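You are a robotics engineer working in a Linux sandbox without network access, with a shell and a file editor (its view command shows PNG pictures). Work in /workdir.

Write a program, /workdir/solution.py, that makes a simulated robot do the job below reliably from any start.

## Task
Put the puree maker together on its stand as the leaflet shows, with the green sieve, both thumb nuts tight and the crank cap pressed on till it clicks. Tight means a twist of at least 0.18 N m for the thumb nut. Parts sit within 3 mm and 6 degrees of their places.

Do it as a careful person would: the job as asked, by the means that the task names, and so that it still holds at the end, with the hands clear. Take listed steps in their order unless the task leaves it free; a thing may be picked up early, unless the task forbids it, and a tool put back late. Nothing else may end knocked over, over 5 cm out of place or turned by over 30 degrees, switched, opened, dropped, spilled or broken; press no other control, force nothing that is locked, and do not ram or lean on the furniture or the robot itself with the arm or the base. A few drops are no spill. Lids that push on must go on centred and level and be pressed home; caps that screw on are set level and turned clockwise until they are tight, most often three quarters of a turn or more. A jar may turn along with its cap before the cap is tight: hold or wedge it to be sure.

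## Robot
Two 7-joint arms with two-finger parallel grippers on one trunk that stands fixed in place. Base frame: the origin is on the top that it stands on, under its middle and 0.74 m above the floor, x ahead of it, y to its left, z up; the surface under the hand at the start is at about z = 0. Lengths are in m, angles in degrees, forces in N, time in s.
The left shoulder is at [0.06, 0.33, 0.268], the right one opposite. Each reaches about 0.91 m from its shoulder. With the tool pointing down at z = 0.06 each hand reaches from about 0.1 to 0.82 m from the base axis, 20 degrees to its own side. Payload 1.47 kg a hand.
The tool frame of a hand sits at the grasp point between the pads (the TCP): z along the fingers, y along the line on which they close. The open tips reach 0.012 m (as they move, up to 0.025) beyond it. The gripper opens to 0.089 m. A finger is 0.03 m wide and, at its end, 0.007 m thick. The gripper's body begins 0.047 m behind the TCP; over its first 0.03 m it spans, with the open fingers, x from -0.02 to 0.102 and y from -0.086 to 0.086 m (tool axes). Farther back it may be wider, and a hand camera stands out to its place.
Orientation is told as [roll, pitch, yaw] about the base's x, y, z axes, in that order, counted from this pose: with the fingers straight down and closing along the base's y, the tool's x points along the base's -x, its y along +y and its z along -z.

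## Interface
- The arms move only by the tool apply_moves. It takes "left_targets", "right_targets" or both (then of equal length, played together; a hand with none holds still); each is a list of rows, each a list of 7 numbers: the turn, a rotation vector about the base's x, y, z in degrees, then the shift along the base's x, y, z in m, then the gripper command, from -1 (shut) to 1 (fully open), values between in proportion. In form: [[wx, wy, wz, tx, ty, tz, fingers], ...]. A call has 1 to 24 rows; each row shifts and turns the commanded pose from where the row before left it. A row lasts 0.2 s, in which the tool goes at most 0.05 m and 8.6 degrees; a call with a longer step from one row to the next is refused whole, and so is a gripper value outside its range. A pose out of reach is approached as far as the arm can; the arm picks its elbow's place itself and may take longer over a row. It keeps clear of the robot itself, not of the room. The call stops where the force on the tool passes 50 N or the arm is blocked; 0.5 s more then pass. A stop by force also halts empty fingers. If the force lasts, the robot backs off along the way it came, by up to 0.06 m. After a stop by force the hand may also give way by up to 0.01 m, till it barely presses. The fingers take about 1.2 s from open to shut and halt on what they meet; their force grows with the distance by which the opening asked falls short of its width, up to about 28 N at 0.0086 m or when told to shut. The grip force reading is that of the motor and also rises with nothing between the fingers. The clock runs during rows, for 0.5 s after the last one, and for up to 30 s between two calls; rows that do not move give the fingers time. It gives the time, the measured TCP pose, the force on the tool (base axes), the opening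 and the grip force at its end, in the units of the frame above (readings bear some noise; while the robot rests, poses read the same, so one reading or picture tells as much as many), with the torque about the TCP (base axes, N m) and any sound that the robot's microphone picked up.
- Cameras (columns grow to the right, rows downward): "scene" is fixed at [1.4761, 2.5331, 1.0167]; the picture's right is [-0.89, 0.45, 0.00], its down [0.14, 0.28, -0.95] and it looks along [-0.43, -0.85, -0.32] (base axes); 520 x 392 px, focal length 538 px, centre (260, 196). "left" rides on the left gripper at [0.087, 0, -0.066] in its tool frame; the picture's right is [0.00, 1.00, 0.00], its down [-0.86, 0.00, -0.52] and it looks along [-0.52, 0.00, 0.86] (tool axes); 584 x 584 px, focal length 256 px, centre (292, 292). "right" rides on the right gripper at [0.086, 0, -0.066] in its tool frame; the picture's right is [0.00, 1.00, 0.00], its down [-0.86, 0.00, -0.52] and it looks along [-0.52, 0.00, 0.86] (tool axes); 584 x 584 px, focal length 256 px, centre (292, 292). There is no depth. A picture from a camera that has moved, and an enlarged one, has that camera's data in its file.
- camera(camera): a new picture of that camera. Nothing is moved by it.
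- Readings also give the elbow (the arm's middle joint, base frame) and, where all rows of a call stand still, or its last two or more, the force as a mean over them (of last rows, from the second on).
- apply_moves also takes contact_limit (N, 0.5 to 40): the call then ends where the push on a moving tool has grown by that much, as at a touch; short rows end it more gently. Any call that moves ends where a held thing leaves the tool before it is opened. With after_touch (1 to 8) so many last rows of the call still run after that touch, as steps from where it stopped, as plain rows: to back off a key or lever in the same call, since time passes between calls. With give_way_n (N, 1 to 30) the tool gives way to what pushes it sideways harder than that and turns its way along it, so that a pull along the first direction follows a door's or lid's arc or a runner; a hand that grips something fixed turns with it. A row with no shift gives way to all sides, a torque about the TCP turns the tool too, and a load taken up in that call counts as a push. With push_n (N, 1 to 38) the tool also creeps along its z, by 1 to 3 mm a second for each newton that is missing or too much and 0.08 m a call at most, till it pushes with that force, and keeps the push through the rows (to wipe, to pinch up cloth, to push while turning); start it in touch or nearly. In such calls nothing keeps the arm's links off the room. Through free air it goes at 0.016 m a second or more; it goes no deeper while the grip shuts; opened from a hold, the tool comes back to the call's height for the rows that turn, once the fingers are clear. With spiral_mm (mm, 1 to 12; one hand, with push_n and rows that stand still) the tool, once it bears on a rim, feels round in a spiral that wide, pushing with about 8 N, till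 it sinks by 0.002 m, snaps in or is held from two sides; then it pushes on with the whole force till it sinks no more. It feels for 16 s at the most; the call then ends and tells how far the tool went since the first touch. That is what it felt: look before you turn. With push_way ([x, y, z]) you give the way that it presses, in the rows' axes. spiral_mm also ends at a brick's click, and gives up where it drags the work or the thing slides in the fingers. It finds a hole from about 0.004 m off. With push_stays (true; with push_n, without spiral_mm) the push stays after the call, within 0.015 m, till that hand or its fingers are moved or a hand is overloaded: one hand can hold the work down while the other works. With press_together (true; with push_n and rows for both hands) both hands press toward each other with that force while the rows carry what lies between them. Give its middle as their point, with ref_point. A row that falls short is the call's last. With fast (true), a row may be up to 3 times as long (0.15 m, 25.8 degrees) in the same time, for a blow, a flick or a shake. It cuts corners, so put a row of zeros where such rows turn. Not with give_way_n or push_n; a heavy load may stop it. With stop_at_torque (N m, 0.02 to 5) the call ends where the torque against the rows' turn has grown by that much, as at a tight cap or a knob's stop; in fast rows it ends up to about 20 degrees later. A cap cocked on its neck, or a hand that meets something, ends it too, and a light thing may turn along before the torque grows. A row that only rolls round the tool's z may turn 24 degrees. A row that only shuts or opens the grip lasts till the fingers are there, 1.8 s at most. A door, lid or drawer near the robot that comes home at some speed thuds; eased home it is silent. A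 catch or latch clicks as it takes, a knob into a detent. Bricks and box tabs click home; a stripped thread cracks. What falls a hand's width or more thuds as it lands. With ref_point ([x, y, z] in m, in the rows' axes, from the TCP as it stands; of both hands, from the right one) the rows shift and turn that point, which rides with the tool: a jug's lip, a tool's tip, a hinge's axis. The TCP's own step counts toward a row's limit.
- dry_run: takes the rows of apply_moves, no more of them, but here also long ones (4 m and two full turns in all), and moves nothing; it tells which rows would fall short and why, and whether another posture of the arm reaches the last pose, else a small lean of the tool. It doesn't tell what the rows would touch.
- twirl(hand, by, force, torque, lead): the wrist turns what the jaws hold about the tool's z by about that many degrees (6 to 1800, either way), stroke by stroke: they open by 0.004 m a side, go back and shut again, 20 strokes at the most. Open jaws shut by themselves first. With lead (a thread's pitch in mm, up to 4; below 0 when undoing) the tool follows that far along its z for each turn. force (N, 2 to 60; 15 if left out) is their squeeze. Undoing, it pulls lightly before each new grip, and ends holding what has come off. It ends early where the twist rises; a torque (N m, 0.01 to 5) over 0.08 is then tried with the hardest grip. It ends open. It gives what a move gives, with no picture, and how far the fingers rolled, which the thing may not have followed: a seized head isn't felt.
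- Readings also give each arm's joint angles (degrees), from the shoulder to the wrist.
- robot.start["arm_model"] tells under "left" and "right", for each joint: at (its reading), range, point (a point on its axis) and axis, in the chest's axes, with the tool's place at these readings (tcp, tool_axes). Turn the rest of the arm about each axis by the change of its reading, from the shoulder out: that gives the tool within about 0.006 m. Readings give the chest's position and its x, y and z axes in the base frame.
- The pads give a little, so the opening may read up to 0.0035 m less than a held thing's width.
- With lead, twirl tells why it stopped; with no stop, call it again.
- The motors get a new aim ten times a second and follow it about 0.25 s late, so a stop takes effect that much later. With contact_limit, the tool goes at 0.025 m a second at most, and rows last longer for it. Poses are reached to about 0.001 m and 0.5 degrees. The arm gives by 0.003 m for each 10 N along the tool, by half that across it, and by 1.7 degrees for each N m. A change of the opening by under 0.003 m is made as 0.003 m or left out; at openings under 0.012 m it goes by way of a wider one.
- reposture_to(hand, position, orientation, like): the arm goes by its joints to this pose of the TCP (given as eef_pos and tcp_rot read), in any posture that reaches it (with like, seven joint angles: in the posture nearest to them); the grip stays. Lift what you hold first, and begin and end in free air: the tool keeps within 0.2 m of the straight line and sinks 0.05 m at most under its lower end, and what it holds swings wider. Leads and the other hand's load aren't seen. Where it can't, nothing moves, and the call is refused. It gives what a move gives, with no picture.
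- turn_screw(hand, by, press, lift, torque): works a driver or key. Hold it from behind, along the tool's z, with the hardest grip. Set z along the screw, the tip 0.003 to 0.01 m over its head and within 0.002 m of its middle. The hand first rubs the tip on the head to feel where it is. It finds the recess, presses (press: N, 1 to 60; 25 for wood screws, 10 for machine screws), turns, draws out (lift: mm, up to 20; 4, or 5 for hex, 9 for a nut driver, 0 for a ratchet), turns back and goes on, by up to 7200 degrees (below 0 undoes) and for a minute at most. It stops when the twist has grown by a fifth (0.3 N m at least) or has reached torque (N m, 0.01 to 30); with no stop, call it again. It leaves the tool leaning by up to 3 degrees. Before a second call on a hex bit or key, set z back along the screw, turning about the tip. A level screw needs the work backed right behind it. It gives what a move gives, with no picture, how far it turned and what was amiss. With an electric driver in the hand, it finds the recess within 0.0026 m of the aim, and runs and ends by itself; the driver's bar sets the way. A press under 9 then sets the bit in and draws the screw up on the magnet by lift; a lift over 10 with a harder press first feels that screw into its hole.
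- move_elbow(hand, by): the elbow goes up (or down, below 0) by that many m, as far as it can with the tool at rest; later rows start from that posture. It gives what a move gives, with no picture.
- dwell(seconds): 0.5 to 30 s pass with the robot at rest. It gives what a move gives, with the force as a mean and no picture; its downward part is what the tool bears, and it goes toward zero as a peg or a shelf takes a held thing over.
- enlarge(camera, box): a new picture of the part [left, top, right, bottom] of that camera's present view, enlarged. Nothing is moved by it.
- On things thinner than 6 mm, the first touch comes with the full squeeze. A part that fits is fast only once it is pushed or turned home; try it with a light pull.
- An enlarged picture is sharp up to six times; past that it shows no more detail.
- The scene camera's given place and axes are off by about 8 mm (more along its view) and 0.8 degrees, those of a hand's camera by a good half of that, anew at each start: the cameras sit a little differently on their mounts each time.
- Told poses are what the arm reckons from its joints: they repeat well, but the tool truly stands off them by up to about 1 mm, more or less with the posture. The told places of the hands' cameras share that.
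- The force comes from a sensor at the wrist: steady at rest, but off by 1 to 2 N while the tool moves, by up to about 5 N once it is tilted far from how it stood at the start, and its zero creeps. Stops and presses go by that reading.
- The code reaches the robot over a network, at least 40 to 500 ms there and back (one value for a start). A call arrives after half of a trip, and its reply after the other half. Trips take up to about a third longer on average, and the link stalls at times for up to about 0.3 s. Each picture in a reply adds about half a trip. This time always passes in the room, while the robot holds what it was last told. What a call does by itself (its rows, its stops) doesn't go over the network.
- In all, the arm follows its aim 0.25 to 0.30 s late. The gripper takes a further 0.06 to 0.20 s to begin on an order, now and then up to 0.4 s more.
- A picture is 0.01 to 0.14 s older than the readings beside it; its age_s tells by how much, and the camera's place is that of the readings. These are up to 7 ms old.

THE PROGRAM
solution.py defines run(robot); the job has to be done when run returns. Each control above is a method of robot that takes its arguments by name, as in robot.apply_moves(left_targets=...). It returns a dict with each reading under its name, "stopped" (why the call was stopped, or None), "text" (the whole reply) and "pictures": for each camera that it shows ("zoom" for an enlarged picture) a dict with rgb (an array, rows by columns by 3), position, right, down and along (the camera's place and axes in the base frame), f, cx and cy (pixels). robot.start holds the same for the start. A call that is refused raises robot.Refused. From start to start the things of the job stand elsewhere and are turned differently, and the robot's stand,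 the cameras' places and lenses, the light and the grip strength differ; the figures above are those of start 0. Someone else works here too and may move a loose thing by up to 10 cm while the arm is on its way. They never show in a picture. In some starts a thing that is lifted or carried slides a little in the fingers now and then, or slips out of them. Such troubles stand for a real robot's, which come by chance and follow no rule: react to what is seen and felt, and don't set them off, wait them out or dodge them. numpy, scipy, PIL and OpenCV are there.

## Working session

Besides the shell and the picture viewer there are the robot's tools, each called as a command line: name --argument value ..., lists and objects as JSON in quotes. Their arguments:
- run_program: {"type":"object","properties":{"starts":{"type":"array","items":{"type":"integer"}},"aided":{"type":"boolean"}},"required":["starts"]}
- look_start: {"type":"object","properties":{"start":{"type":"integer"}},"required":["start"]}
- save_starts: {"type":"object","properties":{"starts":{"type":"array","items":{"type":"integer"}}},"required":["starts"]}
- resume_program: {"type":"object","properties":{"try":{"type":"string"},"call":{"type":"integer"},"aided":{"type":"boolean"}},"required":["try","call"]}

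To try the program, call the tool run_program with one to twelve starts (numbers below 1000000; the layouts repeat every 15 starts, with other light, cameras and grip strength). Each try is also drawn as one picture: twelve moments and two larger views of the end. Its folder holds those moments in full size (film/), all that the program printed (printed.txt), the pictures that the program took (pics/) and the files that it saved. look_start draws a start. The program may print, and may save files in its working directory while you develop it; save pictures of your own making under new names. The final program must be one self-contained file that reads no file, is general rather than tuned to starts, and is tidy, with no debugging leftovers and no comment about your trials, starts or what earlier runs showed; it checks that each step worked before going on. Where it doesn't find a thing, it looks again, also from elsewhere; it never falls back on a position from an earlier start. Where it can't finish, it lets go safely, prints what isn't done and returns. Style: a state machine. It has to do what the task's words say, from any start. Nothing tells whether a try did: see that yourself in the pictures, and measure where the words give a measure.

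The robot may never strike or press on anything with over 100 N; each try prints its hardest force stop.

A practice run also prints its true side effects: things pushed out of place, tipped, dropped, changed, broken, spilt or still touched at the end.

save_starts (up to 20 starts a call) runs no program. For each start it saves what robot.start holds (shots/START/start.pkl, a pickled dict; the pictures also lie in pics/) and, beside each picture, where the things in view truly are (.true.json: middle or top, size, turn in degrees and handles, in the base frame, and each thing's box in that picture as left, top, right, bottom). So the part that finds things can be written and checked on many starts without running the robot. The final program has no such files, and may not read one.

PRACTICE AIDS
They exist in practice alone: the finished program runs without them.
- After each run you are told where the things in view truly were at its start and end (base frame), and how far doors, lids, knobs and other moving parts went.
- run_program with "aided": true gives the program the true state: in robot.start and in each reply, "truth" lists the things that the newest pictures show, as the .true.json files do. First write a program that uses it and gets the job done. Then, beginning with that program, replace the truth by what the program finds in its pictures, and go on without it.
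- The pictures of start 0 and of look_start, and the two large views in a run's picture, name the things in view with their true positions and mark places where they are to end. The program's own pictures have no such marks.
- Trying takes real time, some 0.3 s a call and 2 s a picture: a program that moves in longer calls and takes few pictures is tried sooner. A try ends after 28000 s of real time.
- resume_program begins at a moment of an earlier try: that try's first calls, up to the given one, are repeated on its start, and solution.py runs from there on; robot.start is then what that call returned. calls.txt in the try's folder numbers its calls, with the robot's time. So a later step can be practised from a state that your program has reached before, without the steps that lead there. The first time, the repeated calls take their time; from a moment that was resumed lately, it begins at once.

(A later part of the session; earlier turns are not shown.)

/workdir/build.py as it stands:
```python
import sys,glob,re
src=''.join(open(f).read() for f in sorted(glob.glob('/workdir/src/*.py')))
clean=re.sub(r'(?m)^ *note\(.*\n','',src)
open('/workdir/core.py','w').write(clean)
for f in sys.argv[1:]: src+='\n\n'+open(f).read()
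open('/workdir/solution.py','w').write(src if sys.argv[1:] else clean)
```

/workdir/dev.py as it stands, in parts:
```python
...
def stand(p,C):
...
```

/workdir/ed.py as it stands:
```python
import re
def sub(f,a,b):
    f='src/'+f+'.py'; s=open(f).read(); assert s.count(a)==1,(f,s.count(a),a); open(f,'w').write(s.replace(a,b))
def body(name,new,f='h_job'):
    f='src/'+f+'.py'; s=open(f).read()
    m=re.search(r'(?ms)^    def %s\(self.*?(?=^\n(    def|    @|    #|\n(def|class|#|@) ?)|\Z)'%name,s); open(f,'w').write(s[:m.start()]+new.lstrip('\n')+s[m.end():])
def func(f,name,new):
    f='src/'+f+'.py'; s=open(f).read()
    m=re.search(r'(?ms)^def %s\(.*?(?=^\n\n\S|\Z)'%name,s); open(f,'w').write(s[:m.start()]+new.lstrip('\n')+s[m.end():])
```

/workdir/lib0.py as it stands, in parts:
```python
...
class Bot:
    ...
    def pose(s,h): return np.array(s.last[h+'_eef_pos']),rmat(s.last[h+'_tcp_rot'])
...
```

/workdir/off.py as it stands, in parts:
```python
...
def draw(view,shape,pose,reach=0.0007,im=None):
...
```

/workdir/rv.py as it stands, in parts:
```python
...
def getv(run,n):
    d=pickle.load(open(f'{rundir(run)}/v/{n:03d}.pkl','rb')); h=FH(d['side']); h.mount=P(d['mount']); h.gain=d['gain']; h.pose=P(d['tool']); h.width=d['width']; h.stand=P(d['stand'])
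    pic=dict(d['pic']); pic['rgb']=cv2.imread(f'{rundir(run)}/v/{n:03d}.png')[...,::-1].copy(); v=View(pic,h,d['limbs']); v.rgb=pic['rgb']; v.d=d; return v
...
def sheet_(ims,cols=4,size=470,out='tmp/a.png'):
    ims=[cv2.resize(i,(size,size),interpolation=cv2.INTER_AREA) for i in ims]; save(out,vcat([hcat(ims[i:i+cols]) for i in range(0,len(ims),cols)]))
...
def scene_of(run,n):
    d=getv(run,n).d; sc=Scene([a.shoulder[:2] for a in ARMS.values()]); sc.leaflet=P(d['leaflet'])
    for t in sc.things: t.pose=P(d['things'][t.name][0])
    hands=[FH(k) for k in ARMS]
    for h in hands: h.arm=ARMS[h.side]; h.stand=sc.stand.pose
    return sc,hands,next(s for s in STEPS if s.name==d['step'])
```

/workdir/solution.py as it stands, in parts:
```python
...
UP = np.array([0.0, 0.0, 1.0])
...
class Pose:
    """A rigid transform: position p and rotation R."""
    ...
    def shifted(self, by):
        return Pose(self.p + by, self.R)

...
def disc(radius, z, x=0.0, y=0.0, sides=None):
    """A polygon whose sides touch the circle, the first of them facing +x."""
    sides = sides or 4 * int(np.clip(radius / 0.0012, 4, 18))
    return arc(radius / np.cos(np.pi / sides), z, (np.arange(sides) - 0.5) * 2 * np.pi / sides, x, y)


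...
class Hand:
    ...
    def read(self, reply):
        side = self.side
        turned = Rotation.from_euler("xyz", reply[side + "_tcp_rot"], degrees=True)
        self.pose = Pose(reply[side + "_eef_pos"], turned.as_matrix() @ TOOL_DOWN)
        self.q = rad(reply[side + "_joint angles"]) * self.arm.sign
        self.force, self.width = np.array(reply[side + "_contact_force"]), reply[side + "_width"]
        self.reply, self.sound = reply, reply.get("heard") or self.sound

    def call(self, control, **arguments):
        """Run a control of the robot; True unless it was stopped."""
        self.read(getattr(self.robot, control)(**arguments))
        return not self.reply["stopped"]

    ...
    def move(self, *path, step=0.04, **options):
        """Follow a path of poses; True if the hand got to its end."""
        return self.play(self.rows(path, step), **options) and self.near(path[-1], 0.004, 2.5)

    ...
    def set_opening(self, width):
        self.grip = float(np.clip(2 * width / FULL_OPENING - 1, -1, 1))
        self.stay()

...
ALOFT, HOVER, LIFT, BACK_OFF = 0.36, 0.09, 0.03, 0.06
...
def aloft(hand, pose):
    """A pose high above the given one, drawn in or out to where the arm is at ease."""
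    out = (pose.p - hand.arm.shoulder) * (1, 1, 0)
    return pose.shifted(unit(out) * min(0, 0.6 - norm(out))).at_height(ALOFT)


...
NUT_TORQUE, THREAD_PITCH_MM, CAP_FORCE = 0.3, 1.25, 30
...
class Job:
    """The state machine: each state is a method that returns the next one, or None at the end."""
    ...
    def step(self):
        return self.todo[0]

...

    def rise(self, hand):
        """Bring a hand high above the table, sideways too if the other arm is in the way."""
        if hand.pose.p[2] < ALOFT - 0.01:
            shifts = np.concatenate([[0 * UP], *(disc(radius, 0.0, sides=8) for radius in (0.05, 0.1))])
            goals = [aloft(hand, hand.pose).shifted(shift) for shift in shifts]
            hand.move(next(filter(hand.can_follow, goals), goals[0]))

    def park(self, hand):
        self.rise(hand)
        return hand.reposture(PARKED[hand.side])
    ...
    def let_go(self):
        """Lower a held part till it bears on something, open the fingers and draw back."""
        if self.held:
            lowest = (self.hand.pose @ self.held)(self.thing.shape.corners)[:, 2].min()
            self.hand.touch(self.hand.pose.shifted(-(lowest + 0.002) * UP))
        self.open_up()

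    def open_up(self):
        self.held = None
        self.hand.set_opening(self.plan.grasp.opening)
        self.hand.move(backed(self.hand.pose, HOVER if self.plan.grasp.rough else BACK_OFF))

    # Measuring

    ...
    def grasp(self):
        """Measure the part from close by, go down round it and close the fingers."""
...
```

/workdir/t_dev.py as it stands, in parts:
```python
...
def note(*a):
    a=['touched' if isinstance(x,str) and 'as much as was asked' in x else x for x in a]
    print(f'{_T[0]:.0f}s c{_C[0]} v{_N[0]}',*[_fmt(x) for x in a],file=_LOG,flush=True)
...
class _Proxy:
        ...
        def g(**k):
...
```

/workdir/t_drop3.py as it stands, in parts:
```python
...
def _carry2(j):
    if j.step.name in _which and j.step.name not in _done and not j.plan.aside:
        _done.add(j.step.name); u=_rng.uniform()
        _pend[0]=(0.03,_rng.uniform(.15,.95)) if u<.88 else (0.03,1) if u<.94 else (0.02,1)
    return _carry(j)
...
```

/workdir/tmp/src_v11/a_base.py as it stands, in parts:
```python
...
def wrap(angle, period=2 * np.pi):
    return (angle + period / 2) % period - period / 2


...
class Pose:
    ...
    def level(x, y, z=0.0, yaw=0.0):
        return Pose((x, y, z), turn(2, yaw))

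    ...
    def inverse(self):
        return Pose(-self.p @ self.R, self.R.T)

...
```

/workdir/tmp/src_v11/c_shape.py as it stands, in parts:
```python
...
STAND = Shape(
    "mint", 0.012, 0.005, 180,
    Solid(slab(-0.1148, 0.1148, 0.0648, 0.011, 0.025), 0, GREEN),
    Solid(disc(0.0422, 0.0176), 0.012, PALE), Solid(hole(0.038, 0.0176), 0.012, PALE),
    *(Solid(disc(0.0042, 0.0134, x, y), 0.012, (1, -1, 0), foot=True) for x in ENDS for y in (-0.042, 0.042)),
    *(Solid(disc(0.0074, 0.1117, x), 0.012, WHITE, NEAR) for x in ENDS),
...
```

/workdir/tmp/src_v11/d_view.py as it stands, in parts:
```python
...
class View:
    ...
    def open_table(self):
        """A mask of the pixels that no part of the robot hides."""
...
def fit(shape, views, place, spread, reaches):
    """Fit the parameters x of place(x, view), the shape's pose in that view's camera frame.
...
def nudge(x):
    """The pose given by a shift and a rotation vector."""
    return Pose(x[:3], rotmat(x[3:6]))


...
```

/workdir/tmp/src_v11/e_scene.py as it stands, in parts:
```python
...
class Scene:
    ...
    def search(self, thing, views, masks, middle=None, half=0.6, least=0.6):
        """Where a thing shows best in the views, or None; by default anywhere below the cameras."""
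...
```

```bash
cd /workdir && python3 - <<'E'
from ed import *
body('rise','''
    def rise(self, hand):
        """Bring a hand high above the table, sideways too if the other arm is in the way."""
        shifts = np.concatenate([[0 * UP], *(disc(radius, 0.0, sides=8) for radius in (0.05, 0.1))])
        for _ in range(2):
            if hand.pose.p[2] < ALOFT - 0.01:
                goals = [aloft(hand, hand.pose).shifted(shift) for shift in shifts]
                hand.move(next(filter(hand.can_follow, goals), goals[0]))
''')
sub('h_job','''                self.open_up()
                hand.shunned.append(plan.pick)
                return self.search
            for q, high, low in''','''                self.open_up()
                hand.shunned.append(plan.pick)
                return self.search
            self.rise(hand)
            if not self.gripping:
                hand.shunned.append(plan.pick)
                return self.lost
            for q, high, low in''')
E
cat > t_caught.py <<'E'
# nuts: let go on the stud after half a turn; others: forced drops from a height
_done=set(); _tighten=Job.tighten
def _tighten2(j):
    h=j.hand
    if j.step.name not in _done:
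        _done.add(j.step.name); a=20 if 'first' in j.step.name else 90
        h.call('twirl',hand=h.side,by=a,force=15,torque=NUT_TORQUE,lead=THREAD_PITCH_MM); note('DROPPED after',a); 
        h.set_opening(.047); h.move(Pose(h.pose.p+.02*UP,(j.plan.goal@j.plan.grasp.tool).R)); return j.lost
    return _tighten(j)
Job.tighten=_tighten2
_tighten2.__name__='tighten'
E
sed -e "s/^_which=.*/_which={'hopper','green sieve','bowl'}/" -e "s/_rng.uniform(.15,.95)) if u<.88/_rng.uniform(.55,.85)) if u<1/" -e 's/_done/_done3/g' t_drop3.py > t_drop4.py; python3 build.py t_dev.py t_caught.py t_drop4.py; python3 -c "import ast;ast.parse(open('solution.py').read())"
```

```text
(no output)
```

run_program --starts '[178,179,180,181,182,183,184,185,186,187,188,189]' --aided true

```text
start 178: the program ran to its end; ended at 1166 s after 395 calls; force stops 0; side effects: none; picture: runs/034_start178/film.png
truly, at the start (base frame, m): puree bowl middle [0.093, 0.167, 0.026], turned 174.0 degrees; puree hopper middle [0.353, 0.301, 0.025], turned -87.0 degrees; fine sieve middle [0.213, 0.404, 0.009], turned 91.0 degrees; puree paddle middle [0.312, -0.139, 0.044], turned 149.0 degrees; bridge bar middle [0.179, -0.118, 0.008], turned 80.0 degrees; puree crank middle [0.396, 0.124, 0.02], turned -33.0 degrees; thumb nut middle [0.077, -0.087, 0.009], turned -70.0 degrees; thumb nut middle [0.46, -0.139, 0.009], turned -78.0 degrees; crank cap middle [0.394, -0.303, 0.01], turned 91.0 degrees; leaflet middle [0.572, 0.185, 0.133], turned -89.0 degrees; coarse sieve middle [0.32, 0.515, 0.009], turned -90.0 degrees
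truly, at the end (base frame, m): puree bowl middle [0.228, 0.105, 0.038], turned -110.0 degrees; puree hopper middle [0.4, 0.125, 0.031], turned -109.0 degrees; fine sieve middle [0.213, 0.404, 0.009], turned 91.0 degrees; puree paddle middle [0.255, -0.178, 0.044], turned 148.0 degrees; bridge bar middle [0.179, -0.118, 0.008], turned 80.0 degrees; puree crank middle [0.419, 0.098, 0.02], turned 67.0 degrees; thumb nut middle [0.077, -0.087, 0.009], turned -70.0 degrees; thumb nut middle [0.46, -0.139, 0.009], turned -78.0 degrees; crank cap middle [0.394, -0.303, 0.01], turned 91.0 degrees
The bowl slipped out of the fingers.
The hopper slipped out of the fingers.
Too many tries at the hopper.
Not done: hopper, green sieve, paddle, bridge bar, first thumb nut, second thumb nut, crank, crank cap.

start 179: the program ran to its end; ended at 1979 s after 1237 calls; force stops 0; side effects: none; picture: runs/034_start179/film.png
truly, at the start (base frame, m): puree bowl middle [0.375, 0.413, 0.026], turned -156.0 degrees; puree hopper middle [0.551, 0.262, 0.025], turned -132.0 degrees; fine sieve middle [0.46, 0.523, 0.009], turned -10.0 degrees; puree paddle middle [0.181, -0.155, 0.044], turned -133.0 degrees; bridge bar middle [0.117, -0.024, 0.008], turned 43.0 degrees; puree crank middle [0.325, 0.041, 0.02], turned -63.0 degrees; thumb nut middle [0.264, 0.306, 0.009], turned 9.0 degrees; thumb nut middle [0.397, 0.134, 0.009], turned 10.0 degrees; crank cap middle [0.157, 0.164, 0.01], turned -20.0 degrees; leaflet middle [0.555, -0.033, 0.133], turned -129.0 degrees
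truly, at the end (base frame, m): puree bowl middle [0.375, 0.413, 0.026], turned -156.0 degrees; puree hopper middle [0.551, 0.262, 0.025], turned -132.0 degrees; fine sieve middle [0.46, 0.523, 0.009], turned -10.0 degrees; puree paddle middle [0.181, -0.155, 0.044], turned -133.0 degrees; bridge bar middle [0.117, -0.024, 0.008], turned 43.0 degrees; puree crank middle [0.325, 0.041, 0.02], turned -63.0 degrees; thumb nut middle [0.264, 0.306, 0.009], turned 9.0 degrees; thumb nut middle [0.397, 0.134, 0.009], turned 10.0 degrees; crank cap middle [0.157, 0.164, 0.01], turned -20.0 degrees
Too many tries at the stand.
Not done: bowl, hopper, green sieve, paddle, bridge bar, first thumb nut, second thumb nut, crank, crank cap.

start 180: the program ran to its end; ended at 2039 s after 665 calls; force stops 0; side effects: none; picture: runs/034_start180/film.png
truly, at the start (base frame, m): puree bowl middle [0.314, 0.38, 0.026], turned -173.0 degrees; puree hopper middle [0.495, 0.289, 0.025], turned -141.0 degrees; fine sieve middle [0.417, 0.519, 0.009], turned -38.0 degrees; puree paddle middle [0.209, 0.256, 0.044], turned 144.0 degrees; bridge bar middle [0.276, -0.131, 0.008], turned -47.0 degrees; puree crank middle [0.057, 0.093, 0.02], turned 144.0 degrees; thumb nut middle [0.299, 0.061, 0.009], turned -39.0 degrees; thumb nut middle [0.175, 0.153, 0.009], turned -40.0 degrees; crank cap middle [0.135, 0.118, 0.01], turned 51.0 degrees; leaflet middle [0.555, -0.036, 0.133], turned -141.0 degrees
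truly, at the end (base frame, m): puree bowl middle [0.307, 0.195, 0.038], turned -170.0 degrees; puree hopper middle [0.308, 0.195, 0.093], turned -135.0 degrees; fine sieve middle [0.307, 0.194, 0.065], turned 61.0 degrees; puree paddle middle [0.221, 0.022, 0.044], turned 121.0 degrees; bridge bar middle [0.276, -0.131, 0.008], turned -47.0 degrees; puree crank middle [0.057, 0.093, 0.02], turned 144.0 degrees; thumb nut middle [0.299, 0.061, 0.009], turned -39.0 degrees; thumb nut middle [0.382, 0.038, 0.009], turned -91.0 degrees; crank cap middle [0.135, 0.118, 0.01], turned 51.0 degrees
The bowl slipped out of the fingers.
The hopper slipped out of the fingers.
The green sieve slipped out of the fingers.
Too many tries at the green sieve.
Not done: green sieve, paddle, bridge bar, first thumb nut, second thumb nut, crank, crank cap.

start 181: the program did not end by itself; ended at 421 s after 204 calls; force stops 0; side effects: none; picture: runs/034_start181/film.png
truly, at the start (base frame, m): puree bowl middle [0.104, -0.128, 0.026], turned 87.0 degrees; puree hopper middle [0.287, -0.029, 0.025], turned -115.0 degrees; fine sieve middle [0.223, -0.292, 0.009], turned 65.0 degrees; puree paddle middle [0.456, -0.222, 0.044], turned -158.0 degrees; bridge bar middle [0.459, -0.451, 0.008], turned -79.0 degrees; puree crank middle [0.539, -0.302, 0.02], turned -128.0 degrees; thumb nut middle [0.633, -0.351, 0.009], turned 162.0 degrees; thumb nut middle [0.445, -0.075, 0.009], turned -76.0 degrees; crank cap middle [0.395, -0.135, 0.01], turned 54.0 degrees; leaflet middle [0.504, 0.079, 0.133], turned -46.0 degrees
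truly, at the end (base frame, m): puree bowl middle [0.301, -0.188, 0.038], turned -41.0 degrees; puree hopper middle [0.296, -0.164, 0.09], turned -47.0 degrees; fine sieve middle [0.286, -0.38, 0.009], turned 64.0 degrees; puree paddle middle [0.456, -0.222, 0.044], turned -158.0 degrees; bridge bar middle [0.459, -0.451, 0.008], turned -79.0 degrees; puree crank middle [0.539, -0.302, 0.02], turned -128.0 degrees; thumb nut middle [0.633, -0.351, 0.009], turned 162.0 degrees; thumb nut middle [0.445, -0.075, 0.009], turned -76.0 degrees; crank cap middle [0.443, -0.133, 0.01], turned -24.0 degrees; leaflet middle [0.504, 0.079, 0.133], turned -46.0 degrees
The bowl slipped out of the fingers.
The hopper slipped out of the fingers.

start 182: the program ran to its end; ended at 1314 s after 520 calls; force stops 0; side effects: none; picture: runs/034_start182/film.png
truly, at the start (base frame, m): puree bowl middle [0.336, 0.438, 0.026], turned -8.0 degrees; puree hopper middle [0.526, 0.31, 0.025], turned -124.0 degrees; fine sieve middle [0.473, 0.505, 0.009], turned -8.0 degrees; puree paddle middle [0.266, 0.02, 0.044], turned 32.0 degrees; bridge bar middle [0.093, 0.021, 0.008], turned -44.0 degrees; puree crank middle [0.159, 0.17, 0.02], turned -155.0 degrees; thumb nut middle [0.282, -0.165, 0.009], turned 80.0 degrees; thumb nut middle [0.353, 0.049, 0.009], turned 89.0 degrees; crank cap middle [0.398, 0.098, 0.01], turned 150.0 degrees; leaflet middle [0.628, 0.006, 0.133], turned -139.0 degrees
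truly, at the end (base frame, m): puree bowl middle [0.306, 0.194, 0.038], turned 85.0 degrees; puree hopper middle [0.308, 0.195, 0.093], turned -135.0 degrees; fine sieve middle [0.308, 0.194, 0.08], turned -65.0 degrees; puree paddle middle [0.308, 0.192, 0.118], turned -15.0 degrees; bridge bar middle [0.307, 0.194, 0.126], turned 45.0 degrees; puree crank middle [0.282, 0.201, 0.156], turned 165.0 degrees; thumb nut middle [0.247, 0.134, 0.134], turned 91.0 degrees; thumb nut middle [0.368, 0.255, 0.134], turned 84.0 degrees; crank cap middle [0.308, 0.194, 0.16], turned 165.0 degrees
The bowl slipped out of the fingers.
The hopper slipped out of the fingers.
The green sieve slipped out of the fingers.
The green sieve slipped out of the fingers.
The first thumb nut slipped out of the fingers.
The second thumb nut slipped out of the fingers.
The puree maker is assembled.

start 183: the program ran to its end; ended at 1179 s after 514 calls; force stops 0; side effects: none; picture: runs/034_start183/film.png
truly, at the start (base frame, m): puree bowl middle [0.196, 0.412, 0.026], turned -168.0 degrees; puree hopper middle [0.374, 0.412, 0.025], turned -89.0 degrees; fine sieve middle [0.08, 0.591, 0.009], turned -35.0 degrees; puree paddle middle [0.401, 0.241, 0.044], turned -13.0 degrees; bridge bar middle [0.052, 0.168, 0.008], turned 38.0 degrees; puree crank middle [0.277, -0.106, 0.02], turned 47.0 degrees; thumb nut middle [0.364, 0.164, 0.009], turned -13.0 degrees; thumb nut middle [0.274, 0.066, 0.009], turned 15.0 degrees; crank cap middle [0.136, 0.028, 0.01], turned -124.0 degrees; leaflet middle [0.589, 0.151, 0.133], turned -94.0 degrees; coarse sieve middle [0.32, 0.615, 0.009], turned -90.0 degrees
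truly, at the end (base frame, m): puree bowl middle [0.229, 0.206, 0.038], turned -149.0 degrees; puree hopper middle [0.23, 0.205, 0.093], turned -90.0 degrees; fine sieve middle [0.23, 0.205, 0.08], turned -107.0 degrees; puree paddle middle [0.231, 0.204, 0.118], turned 30.0 degrees; bridge bar middle [0.229, 0.205, 0.126], turned -90.0 degrees; puree crank middle [0.206, 0.192, 0.157], turned -150.0 degrees; thumb nut middle [0.23, 0.29, 0.134], turned -55.0 degrees; thumb nut middle [0.23, 0.12, 0.134], turned -23.0 degrees; crank cap middle [0.229, 0.205, 0.16], turned -78.0 degrees
The bowl slipped out of the fingers.
The hopper slipped out of the fingers.
The green sieve slipped out of the fingers.
The first thumb nut slipped out of the fingers.
The second thumb nut slipped out of the fingers.
The puree maker is assembled.

start 184: the program ran to its end; ended at 2193 s after 706 calls; force stops 0; side effects: none; picture: runs/034_start184/film.png
truly, at the start (base frame, m): puree bowl middle [0.36, -0.065, 0.026], turned -165.0 degrees; puree hopper middle [0.238, 0.072, 0.025], turned -44.0 degrees; fine sieve middle [0.099, -0.165, 0.009], turned -111.0 degrees; puree paddle middle [0.435, -0.308, 0.044], turned 172.0 degrees; bridge bar middle [0.303, -0.456, 0.008], turned 157.0 degrees; puree crank middle [0.478, -0.434, 0.02], turned -26.0 degrees; thumb nut middle [0.177, -0.297, 0.009], turned -109.0 degrees; thumb nut middle [0.541, -0.199, 0.009], turned -16.0 degrees; crank cap middle [0.586, -0.225, 0.01], turned 162.0 degrees; leaflet middle [0.547, 0.043, 0.133], turned -49.0 degrees
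truly, at the end (base frame, m): puree bowl middle [0.3, -0.189, 0.038], turned -168.0 degrees; puree hopper middle [0.301, -0.188, 0.093], turned 135.0 degrees; fine sieve middle [0.3, -0.188, 0.065], turned -90.0 degrees; puree paddle middle [0.435, -0.308, 0.044], turned 172.0 degrees; bridge bar middle [0.303, -0.456, 0.008], turned 157.0 degrees; puree crank middle [0.478, -0.434, 0.02], turned -26.0 degrees; thumb nut middle [0.359, -0.399, 0.009], turned -89.0 degrees; thumb nut middle [0.541, -0.199, 0.009], turned -16.0 degrees; crank cap middle [0.586, -0.225, 0.01], turned 162.0 degrees
The bowl slipped out of the fingers.
The hopper slipped out of the fingers.
The green sieve slipped out of the fingers.
Too many tries at the green sieve.
Not done: green sieve, paddle, bridge bar, first thumb nut, second thumb nut, crank, crank cap.

start 185: the program ran to its end; ended at 1405 s after 523 calls; force stops 0; side effects: none; picture: runs/034_start185/film.png
truly, at the start (base frame, m): puree bowl middle [0.439, 0.361, 0.026], turned -140.0 degrees; puree hopper middle [0.543, 0.266, 0.025], turned -133.0 degrees; fine sieve middle [0.511, 0.506, 0.009], turned -92.0 degrees; puree paddle middle [0.244, 0.034, 0.044], turned -21.0 degrees; bridge bar middle [0.171, -0.088, 0.008], turned 142.0 degrees; puree crank middle [0.097, 0.141, 0.02], turned 90.0 degrees; thumb nut middle [0.314, 0.321, 0.009], turned 1.0 degrees; thumb nut middle [0.428, 0.185, 0.009], turned 124.0 degrees; crank cap middle [0.331, 0.095, 0.01], turned -166.0 degrees; leaflet middle [0.556, 0.007, 0.133], turned -135.0 degrees
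truly, at the end (base frame, m): puree bowl middle [0.308, 0.195, 0.038], turned 33.0 degrees; puree hopper middle [0.308, 0.195, 0.093], turned 45.0 degrees; fine sieve middle [0.308, 0.194, 0.08], turned -153.0 degrees; puree paddle middle [0.309, 0.192, 0.118], turned -14.0 degrees; bridge bar middle [0.308, 0.194, 0.126], turned -135.0 degrees; puree crank middle [0.282, 0.201, 0.156], turned 166.0 degrees; thumb nut middle [0.247, 0.134, 0.134], turned -89.0 degrees; thumb nut middle [0.368, 0.255, 0.134], turned 108.0 degrees; crank cap middle [0.308, 0.194, 0.16], turned -117.0 degrees
The bowl slipped out of the fingers.
The hopper slipped out of the fingers.
The green sieve slipped out of the fingers.
The first thumb nut slipped out of the fingers.
The second thumb nut slipped out of the fingers.
The puree maker is assembled.

start 186: the program ran to its end; ended at 1375 s after 516 calls; force stops 0; side effects: none; picture: runs/034_start186/film.png
truly, at the start (base frame, m): puree bowl middle [0.395, -0.084, 0.026], turned -130.0 degrees; puree hopper middle [0.238, 0.05, 0.025], turned 146.0 degrees; fine sieve middle [0.004, -0.141, 0.009], turned 23.0 degrees; puree paddle middle [0.49, -0.166, 0.044], turned -110.0 degrees; bridge bar middle [0.354, -0.421, 0.008], turned 13.0 degrees; puree crank middle [0.627, -0.266, 0.02], turned -166.0 degrees; thumb nut middle [0.195, -0.234, 0.009], turned -29.0 degrees; thumb nut middle [0.483, -0.327, 0.009], turned 166.0 degrees; crank cap middle [0.52, -0.466, 0.01], turned -74.0 degrees; leaflet middle [0.535, 0.082, 0.133], turned -39.0 degrees
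truly, at the end (base frame, m): puree bowl middle [0.301, -0.188, 0.038], turned 132.0 degrees; puree hopper middle [0.301, -0.188, 0.093], turned 135.0 degrees; fine sieve middle [0.302, -0.187, 0.08], turned -83.0 degrees; puree paddle middle [0.3, -0.186, 0.118], turned -165.0 degrees; bridge bar middle [0.301, -0.187, 0.126], turned 135.0 degrees; puree crank middle [0.295, -0.213, 0.156], turned -105.0 degrees; thumb nut middle [0.24, -0.127, 0.134], turned -128.0 degrees; thumb nut middle [0.361, -0.247, 0.134], turned 156.0 degrees; crank cap middle [0.302, -0.187, 0.16], turned -28.0 degrees
The bowl slipped out of the fingers.
The hopper slipped out of the fingers.
The green sieve slipped out of the fingers.
The first thumb nut slipped out of the fingers.
The second thumb nut slipped out of the fingers.
The puree maker is assembled.

start 187: the program ran to its end; ended at 1188 s after 486 calls; force stops 0; side effects: none; picture: runs/034_start187/film.png
truly, at the start (base frame, m): puree bowl middle [0.018, -0.194, 0.026], turned -23.0 degrees; puree hopper middle [0.24, -0.024, 0.025], turned 57.0 degrees; fine sieve middle [0.105, 0.05, 0.009], turned 44.0 degrees; puree paddle middle [0.226, -0.414, 0.044], turned -24.0 degrees; bridge bar middle [0.59, -0.508, 0.008], turned -60.0 degrees; puree crank middle [0.302, -0.472, 0.02], turned -129.0 degrees; thumb nut middle [0.243, -0.267, 0.009], turned 132.0 degrees; thumb nut middle [0.373, -0.348, 0.009], turned -179.0 degrees; crank cap middle [0.426, -0.229, 0.01], turned 89.0 degrees; leaflet middle [0.609, -0.03, 0.133], turned -42.0 degrees
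truly, at the end (base frame, m): puree bowl middle [0.301, -0.189, 0.038], turned 7.0 degrees; puree hopper middle [0.301, -0.186, 0.093], turned 135.0 degrees; fine sieve middle [0.301, -0.187, 0.08], turned 164.0 degrees; puree paddle middle [0.303, -0.186, 0.118], turned 75.0 degrees; bridge bar middle [0.3, -0.187, 0.126], turned -45.0 degrees; puree crank middle [0.293, -0.212, 0.156], turned -106.0 degrees; thumb nut middle [0.361, -0.247, 0.134], turned -176.0 degrees; crank cap middle [0.301, -0.186, 0.16], turned 40.0 degrees
The bowl slipped out of the fingers.
The hopper slipped out of the fingers.
The green sieve slipped out of the fingers.
The first thumb nut slipped out of the fingers.
The second thumb nut slipped out of the fingers.
The puree maker is assembled.

start 188: the program ran to its end; ended at 1071 s after 367 calls; force stops 0; side effects: none; picture: runs/034_start188/film.png
truly, at the start (base frame, m): puree bowl middle [0.024, 0.21, 0.026], turned -93.0 degrees; puree hopper middle [0.258, 0.25, 0.025], turned 89.0 degrees; fine sieve middle [0.124, 0.48, 0.009], turned 11.0 degrees; puree paddle middle [0.241, -0.046, 0.044], turned -66.0 degrees; bridge bar middle [0.056, -0.205, 0.008], turned 5.0 degrees; puree crank middle [0.241, -0.193, 0.02], turned -92.0 degrees; thumb nut middle [0.147, -0.101, 0.009], turned -28.0 degrees; thumb nut middle [0.362, 0.055, 0.009], turned -121.0 degrees; crank cap middle [0.329, -0.189, 0.01], turned 99.0 degrees; stoneware crock middle [0.55, -0.345, 0.043], turned -90.0 degrees; coarse sieve middle [0.27, 0.515, 0.009], turned -90.0 degrees
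truly, at the end (base frame, m): puree bowl middle [0.181, 0.104, 0.038], turned -112.0 degrees; puree hopper middle [0.362, 0.135, 0.025], turned 59.0 degrees; fine sieve middle [0.124, 0.48, 0.009], turned 11.0 degrees; puree paddle middle [0.241, -0.046, 0.044], turned -66.0 degrees; bridge bar middle [0.056, -0.205, 0.008], turned 5.0 degrees; puree crank middle [0.241, -0.193, 0.02], turned -92.0 degrees; thumb nut middle [0.147, -0.101, 0.009], turned -28.0 degrees; thumb nut middle [0.36, -0.039, 0.009], turned -90.0 degrees; crank cap middle [0.329, -0.189, 0.01], turned 99.0 degrees
The bowl slipped out of the fingers.
The hopper slipped out of the fingers.
Too many tries at the hopper.
Not done: hopper, green sieve, paddle, bridge bar, first thumb nut, second thumb nut, crank, crank cap.

start 189: the program ran to its end; ended at 1318 s after 520 calls; force stops 0; side effects: none; picture: runs/034_start189/film.png
truly, at the start (base frame, m): puree bowl middle [0.271, 0.357, 0.026], turned -111.0 degrees; puree hopper middle [0.52, 0.219, 0.025], turned -134.0 degrees; fine sieve middle [0.43, 0.538, 0.009], turned 97.0 degrees; puree paddle middle [0.206, -0.066, 0.044], turned -91.0 degrees; bridge bar middle [0.342, -0.072, 0.008], turned 58.0 degrees; puree crank middle [0.177, 0.228, 0.02], turned 57.0 degrees; thumb nut middle [0.371, 0.105, 0.009], turned 117.0 degrees; leaflet middle [0.595, -0.032, 0.133], turned -134.0 degrees
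truly, at the end (base frame, m): puree bowl middle [0.307, 0.194, 0.038], turned -135.0 degrees; puree hopper middle [0.308, 0.194, 0.093], turned 45.0 degrees; fine sieve middle [0.307, 0.195, 0.08], turned -20.0 degrees; puree paddle middle [0.305, 0.196, 0.118], turned -132.0 degrees; bridge bar middle [0.307, 0.195, 0.126], turned 45.0 degrees; puree crank middle [0.281, 0.202, 0.156], turned 166.0 degrees; thumb nut middle [0.247, 0.134, 0.134], turned -142.0 degrees; crank cap middle [0.307, 0.195, 0.16], turned 10.0 degrees
The bowl slipped out of the fingers.
The bowl slipped out of the fingers.
The hopper slipped out of the fingers.
The green sieve slipped out of the fingers.
The first thumb nut slipped out of the fingers.
The second thumb nut slipped out of the fingers.
The puree maker is assembled.
```

```bash
cd /workdir; head -24 runs/034_start179/log.txt | cut -c1-200; echo; cat runs/034_start181/printed.txt | tail -30; tail -22 runs/034_start181/log.txt | cut -c1-220; tail -3 runs/034_start181/calls.txt | cut -c1-200; grep -h "pull" runs/034*/log.txt | awk '{printf "%s ",$NF}'
```

```text
32s c19 v6 leaflet 4.9
47s c28 v10 cal right [-4.2 2.1 -2.7 4.7 -0.81 0.91] [306.1 194.3 0.00] -135.3 0.84
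71s c43 v14 cal left [-0.17 -3.8 -1.4 3.6 1.9 1.0] [316.5 197.5 0.00] -135.1 0.31
97s c60 v20 leaflet 5.4
112s c69 v24 cal right [-4.2 1.3 -2.8 1.4 -1.9 1.1] [306.2 194.3 0.00] -135.4 0.86
135s c84 v28 cal left [-0.10 -6.3 -2.3 -0.77 2.8 1.7] [314.8 197.6 0.00] -135.1 0.31
161s c101 v34 leaflet 5.2
175s c110 v38 cal right [-5.5 2.0 -2.6 4.0 1.6 2.2] [306.2 194.6 0.00] -135.4 0.85
200s c125 v42 cal left [-0.62 -3.6 -2.1 4.6 3.2 2.2] [315.7 197.7 0.00] -135.2 0.32
226s c142 v48 leaflet 5.1
240s c151 v52 cal right [-4.5 1.7 -2.7 3.5 -0.72 1.7] [306.3 194.3 0.00] -135.4 0.85
265s c166 v56 cal left [0.21 -1.4 -1.5 9.1 -0.15 -0.35] [316.3 197.0 0.00] -135.2 0.33
292s c183 v62 leaflet 5.1
307s c192 v66 cal right [-3.3 1.5 -3.0 2.6 -3.3 -1.0] [306.7 194.3 0.00] -135.3 0.79
331s c207 v70 cal left [-0.75 -2.4 -1.9 8.5 2.8 1.8] [315.4 197.1 0.00] -135.2 0.32
358s c224 v76 leaflet 5.2
373s c233 v80 cal right [-4.1 1.2 -2.8 1.2 -1.5 0.48] [306.2 194.4 0.00] -135.4 0.85
396s c248 v84 cal left [-0.37 -2.8 -1.9 5.1 1.8 1.3] [316.3 197.6 0.00] -135.1 0.33
422s c265 v90 leaflet 4.9
438s c274 v94 cal right [-4.7 2.0 -2.8 4.2 -0.58 4.1] [306.0 194.3 0.00] -135.5 0.85
464s c289 v98 cal left [-0.15 -2.3 -1.7 7.4 1.5 1.0] [316.2 197.5 0.00] -135.2 0.32
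490s c306 v104 leaflet 5.0
505s c315 v108 cal right [-4.7 1.4 -2.7 2.1 0.09 3.2] [306.3 194.4 0.00] -135.5 0.85
529s c330 v112 cal left [1.2 -2.5 -1.8 6.6 -1.9 -1.8] [316.4 197.4 0.00] -135.1 0.32

The bowl slipped out of the fingers.
The hopper slipped out of the fingers.
317s c148 v33   askew 1.6 0.61 [0.18 0.08 0.03] 1.3
317s c148 v33   EXAMINE 3  0 0 [0.18 0.08 0.00] -38.5
337s c151 v34 BOWL right cost 0.33  0 [73 22 -1 117 2 50 -85] [25 -4 5 149 1 44 -90] ()
337s c152 v34    * dry right hand would fall short: row 1, 2, 3, 4 (row 1: the arm would meet the other arm; short by 0.114 m and 0.0 degrees; another posture of the arm reaches the l
337s c152 v34   shun pick
345s c155 v35 BOWL right cost 0.34  0 [74 22 1 117 -2 50 85] [26 -4 8 149 -2 43 80] ()
348s c159 v36   hover [-0.28 0.80] -0.0000 0.55
354s c162 v37   down [-0.03 -0.34] -0.0000 0.69
358s c165 v38   held 0.0059 0.75 [0.11 -1.1 -0.88] [-0.32 -1.2 0.64] 2
364s c167 v38   carried True 0.0700 [17 -5 -17 -2 -2 8 1]
364s c168 v39   held 0.0059 0.84 [0.15 -0.48 -0.67] [0.19 -0.13 -0.12] 2
369s c170 v39   touch [0.52 0.19 1.6] [0.70 0.50 0.50]
369s c171 v40   held 0.0059 0.72 [-2.6 2.4 2.8] [-2.1 -0.43 0.72] 32
373s c174 v41   check [-0.07 -0.36 0.96] [0.30 0.96 0.0000] 0.75
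380s c179 v42 HOPPER right cost 0.68  0 [13 16 19 130 24 54 130] [20 8 16 125 -6 76 85] ()
384s c183 v43   hover [-1.8 -0.03] -0.58 0.79
390s c186 v44   down [-0.66 0.12] 0.56 0.75
394s c189 v45   held 0.0048 0.75 [0.90 0.65 -0.96] [-0.69 0.03 -1.3] 4
401s c192 v45 DROPPED hopper 0.74 at [-0.03 0.01 0.17]
401s c192 v45   carried False 0.17 [31 -6 -33 -11 8 17 7]
401s c192 v45   LOST [0.34 -0.13 0.23] 0.0249
404s c196 v46   TRUTH (([-0.02 0.01 0.0900], 4))
202 416.4 s camera
203 420.0 s reposture_to
204 420.4 s camera
9.8 7.4 9.0 9.6 9.4 9.1 7.5 8.9 9.8 9.1 9.5 8.7 
```

```bash
cd /workdir && grep -h " cal " runs/0[23]*/log.txt | awk '{print $NF}' | sort -n | head -60 | tr '\n' ' '; grep -h " cal " runs/0[23]*/log.txt | wc -l; python3 rv.py 034_179 -1 -7 -8 -9 -10 -17 -18 -19
```

```text
0.31 0.31 0.31 0.31 0.32 0.32 0.32 0.32 0.32 0.32 0.32 0.32 0.32 0.32 0.32 0.32 0.32 0.32 0.32 0.32 0.32 0.32 0.32 0.32 0.33 0.33 0.33 0.33 0.33 0.33 0.66 0.70 0.75 0.78 0.79 0.81 0.81 0.82 0.82 0.82 0.82 0.83 0.83 0.83 0.83 0.83 0.83 0.83 0.84 0.84 0.84 0.84 0.84 0.84 0.84 0.84 0.84 0.84 0.84 0.84 274
```

View /workdir/tmp/a.png

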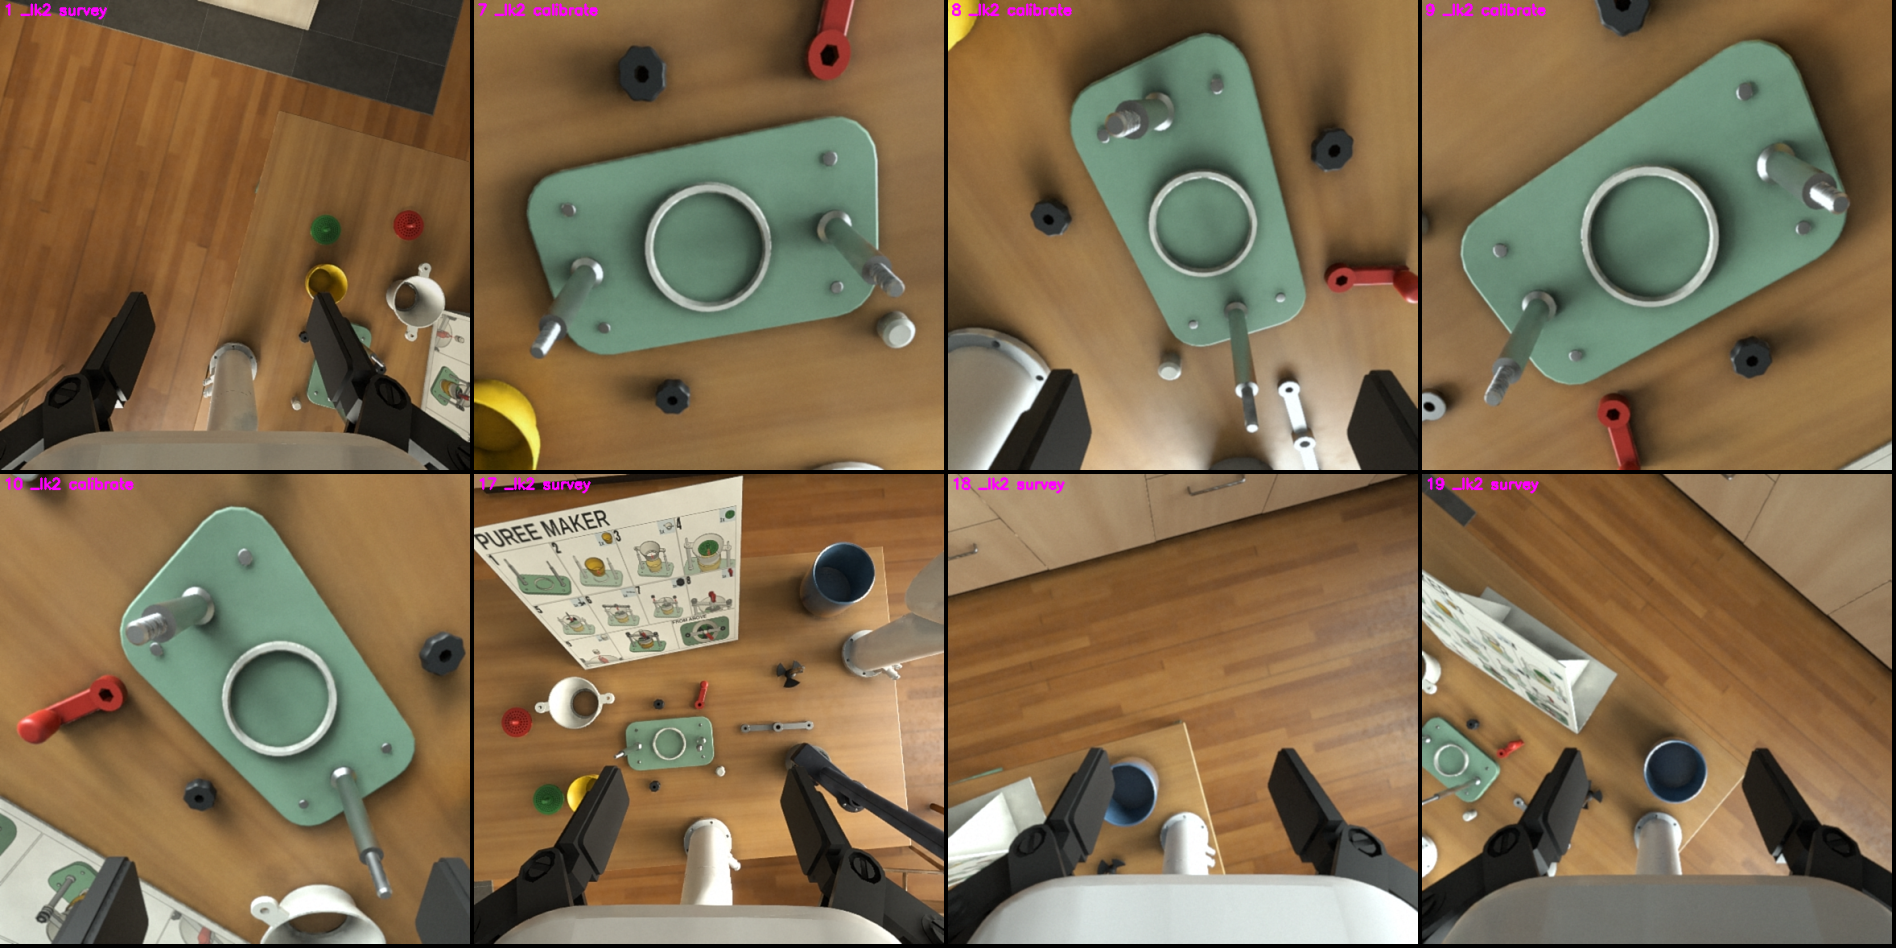

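```bash
cd /workdir && python3 build.py && export OMP_NUM_THREADS=1 && cat off.py | head -40; cat > o61.py <<'E'
from rv import *
def calib(run,ns,reaches=(0.016, 0.012, 0.008, 0.004, 0.002, 0.001, 0.001)):
    sc,hands,step=scene_of(run,ns[0]); stand=sc.stand
    views=[getv(run,n) for n in ns]
    for v in views: v.hand.mount=Pose()
    G=[sc.search(stand,[v],[v.open_table()],stand.pose.p,0.03) for v in views]
    print('stand',stand.pose.p,[g and (g.p*1e3).round(1) for g in G])
    guess=G[0] or stand.pose
    guess = Pose.level(*guess.p[:2], 0, stand.pose.yaw + wrap(guess.yaw - stand.pose.yaw, np.pi))
    place=lambda x, view: (view.told @ nudge(x)).inverse() @ guess @ Pose.level(*x[6:8], 0, x[8])
    x,q=fit(STAND, views, place,[0.004] * 3 + [0.008] * 3 + [0.01, 0.01, 0.03], reaches)
    print((x*1e3).round(1),q)
    for v in views: v.hand.mount=nudge(x)
    return views,guess@Pose.level(*x[6:8],0,x[8])
if __name__=='__main__':
    views,pose=calib('034_179',(11,12,13,14))
    sheet_([draw(v,STAND,pose) for v in views],4)
E
python3 o61.py
```

```text
# offline helpers on top of core
import pickle,json,glob,time
from core import *
from dev import hcat,vcat,save
np.set_printoptions(precision=4,suppress=True,linewidth=170)
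_st=pickle.load(open('shots/0/start.pkl','rb')); ARMS={k:Arm(_st['arm_model'][k],_st['chest position']) for k in('left','right')}
class FH:
    def __init__(s,side): s.side=side; s.mount=Pose(); s.gain=np.ones(3,np.float32); s.q=None; s.shunned=[]; s.lens=Pose((.087,0,-.066)); s.arm=ARMS[side]
def mkview(pic,rd,h):
    h.pose=Pose(rd[h.side+'_eef_pos'],Rotation.from_euler('xyz',rd[h.side+'_tcp_rot'],degrees=True).as_matrix()@TOOL_DOWN); h.width=rd[h.side+'_width']
    h.q=rad(rd[h.side+'_joint angles'])
    limbs=np.concatenate([ARMS[k].limbs(rad(rd[k+'_joint angles'])*ARMS[k].sign) for k in ARMS]); v=View(pic,h,limbs); v.rgb=pic['rgb']; return v
def truth(s):
    T={}
    for f in glob.glob(f'shots/{s%15}/pics/000_*.true.json'):
        for t in json.load(open(f))['things']: T[(t['name'],tuple(t['centre']))]=t
    return list(T.values())
def draw(view,shape,pose,reach=0.0007,im=None):
    im=view.rgb.copy() if im is None else im
    m=view.open_part(); loc=view.camera.inverse()@pose
    for c in cv2.findContours((m<.5).astype(np.uint8),cv2.RETR_LIST,cv2.CHAIN_APPROX_SIMPLE)[0]: cv2.polylines(im,[c],True,(0,255,255),1)
    pts,at,n,ok=view.edges(shape,loc,reach,m); px=view.pixels(loc(pts)); r=abs(((px-at)*n).sum(1))
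    for p,a,o,e in zip(px,at,ok,r):
        cv2.circle(im,tuple(np.round(p*4).astype(int)),6,(0,0,255) if o and e<1.5+.0001*view.f/loc.p[2] else (255,0,255),-1,cv2.LINE_AA,2)
    return im
stand [0.3061 0.1943 0.    ] [array([321.4, 199.8,   0. ]), array([305.9, 206.7,   0. ]), array([295. , 193.9,  -0. ]), array([306.6, 182.4,   0. ])]
[-0.2 -3.8 -1.4  3.6  1.9  1.   5.  -1.8  0.6] 0.3111864406779661
```

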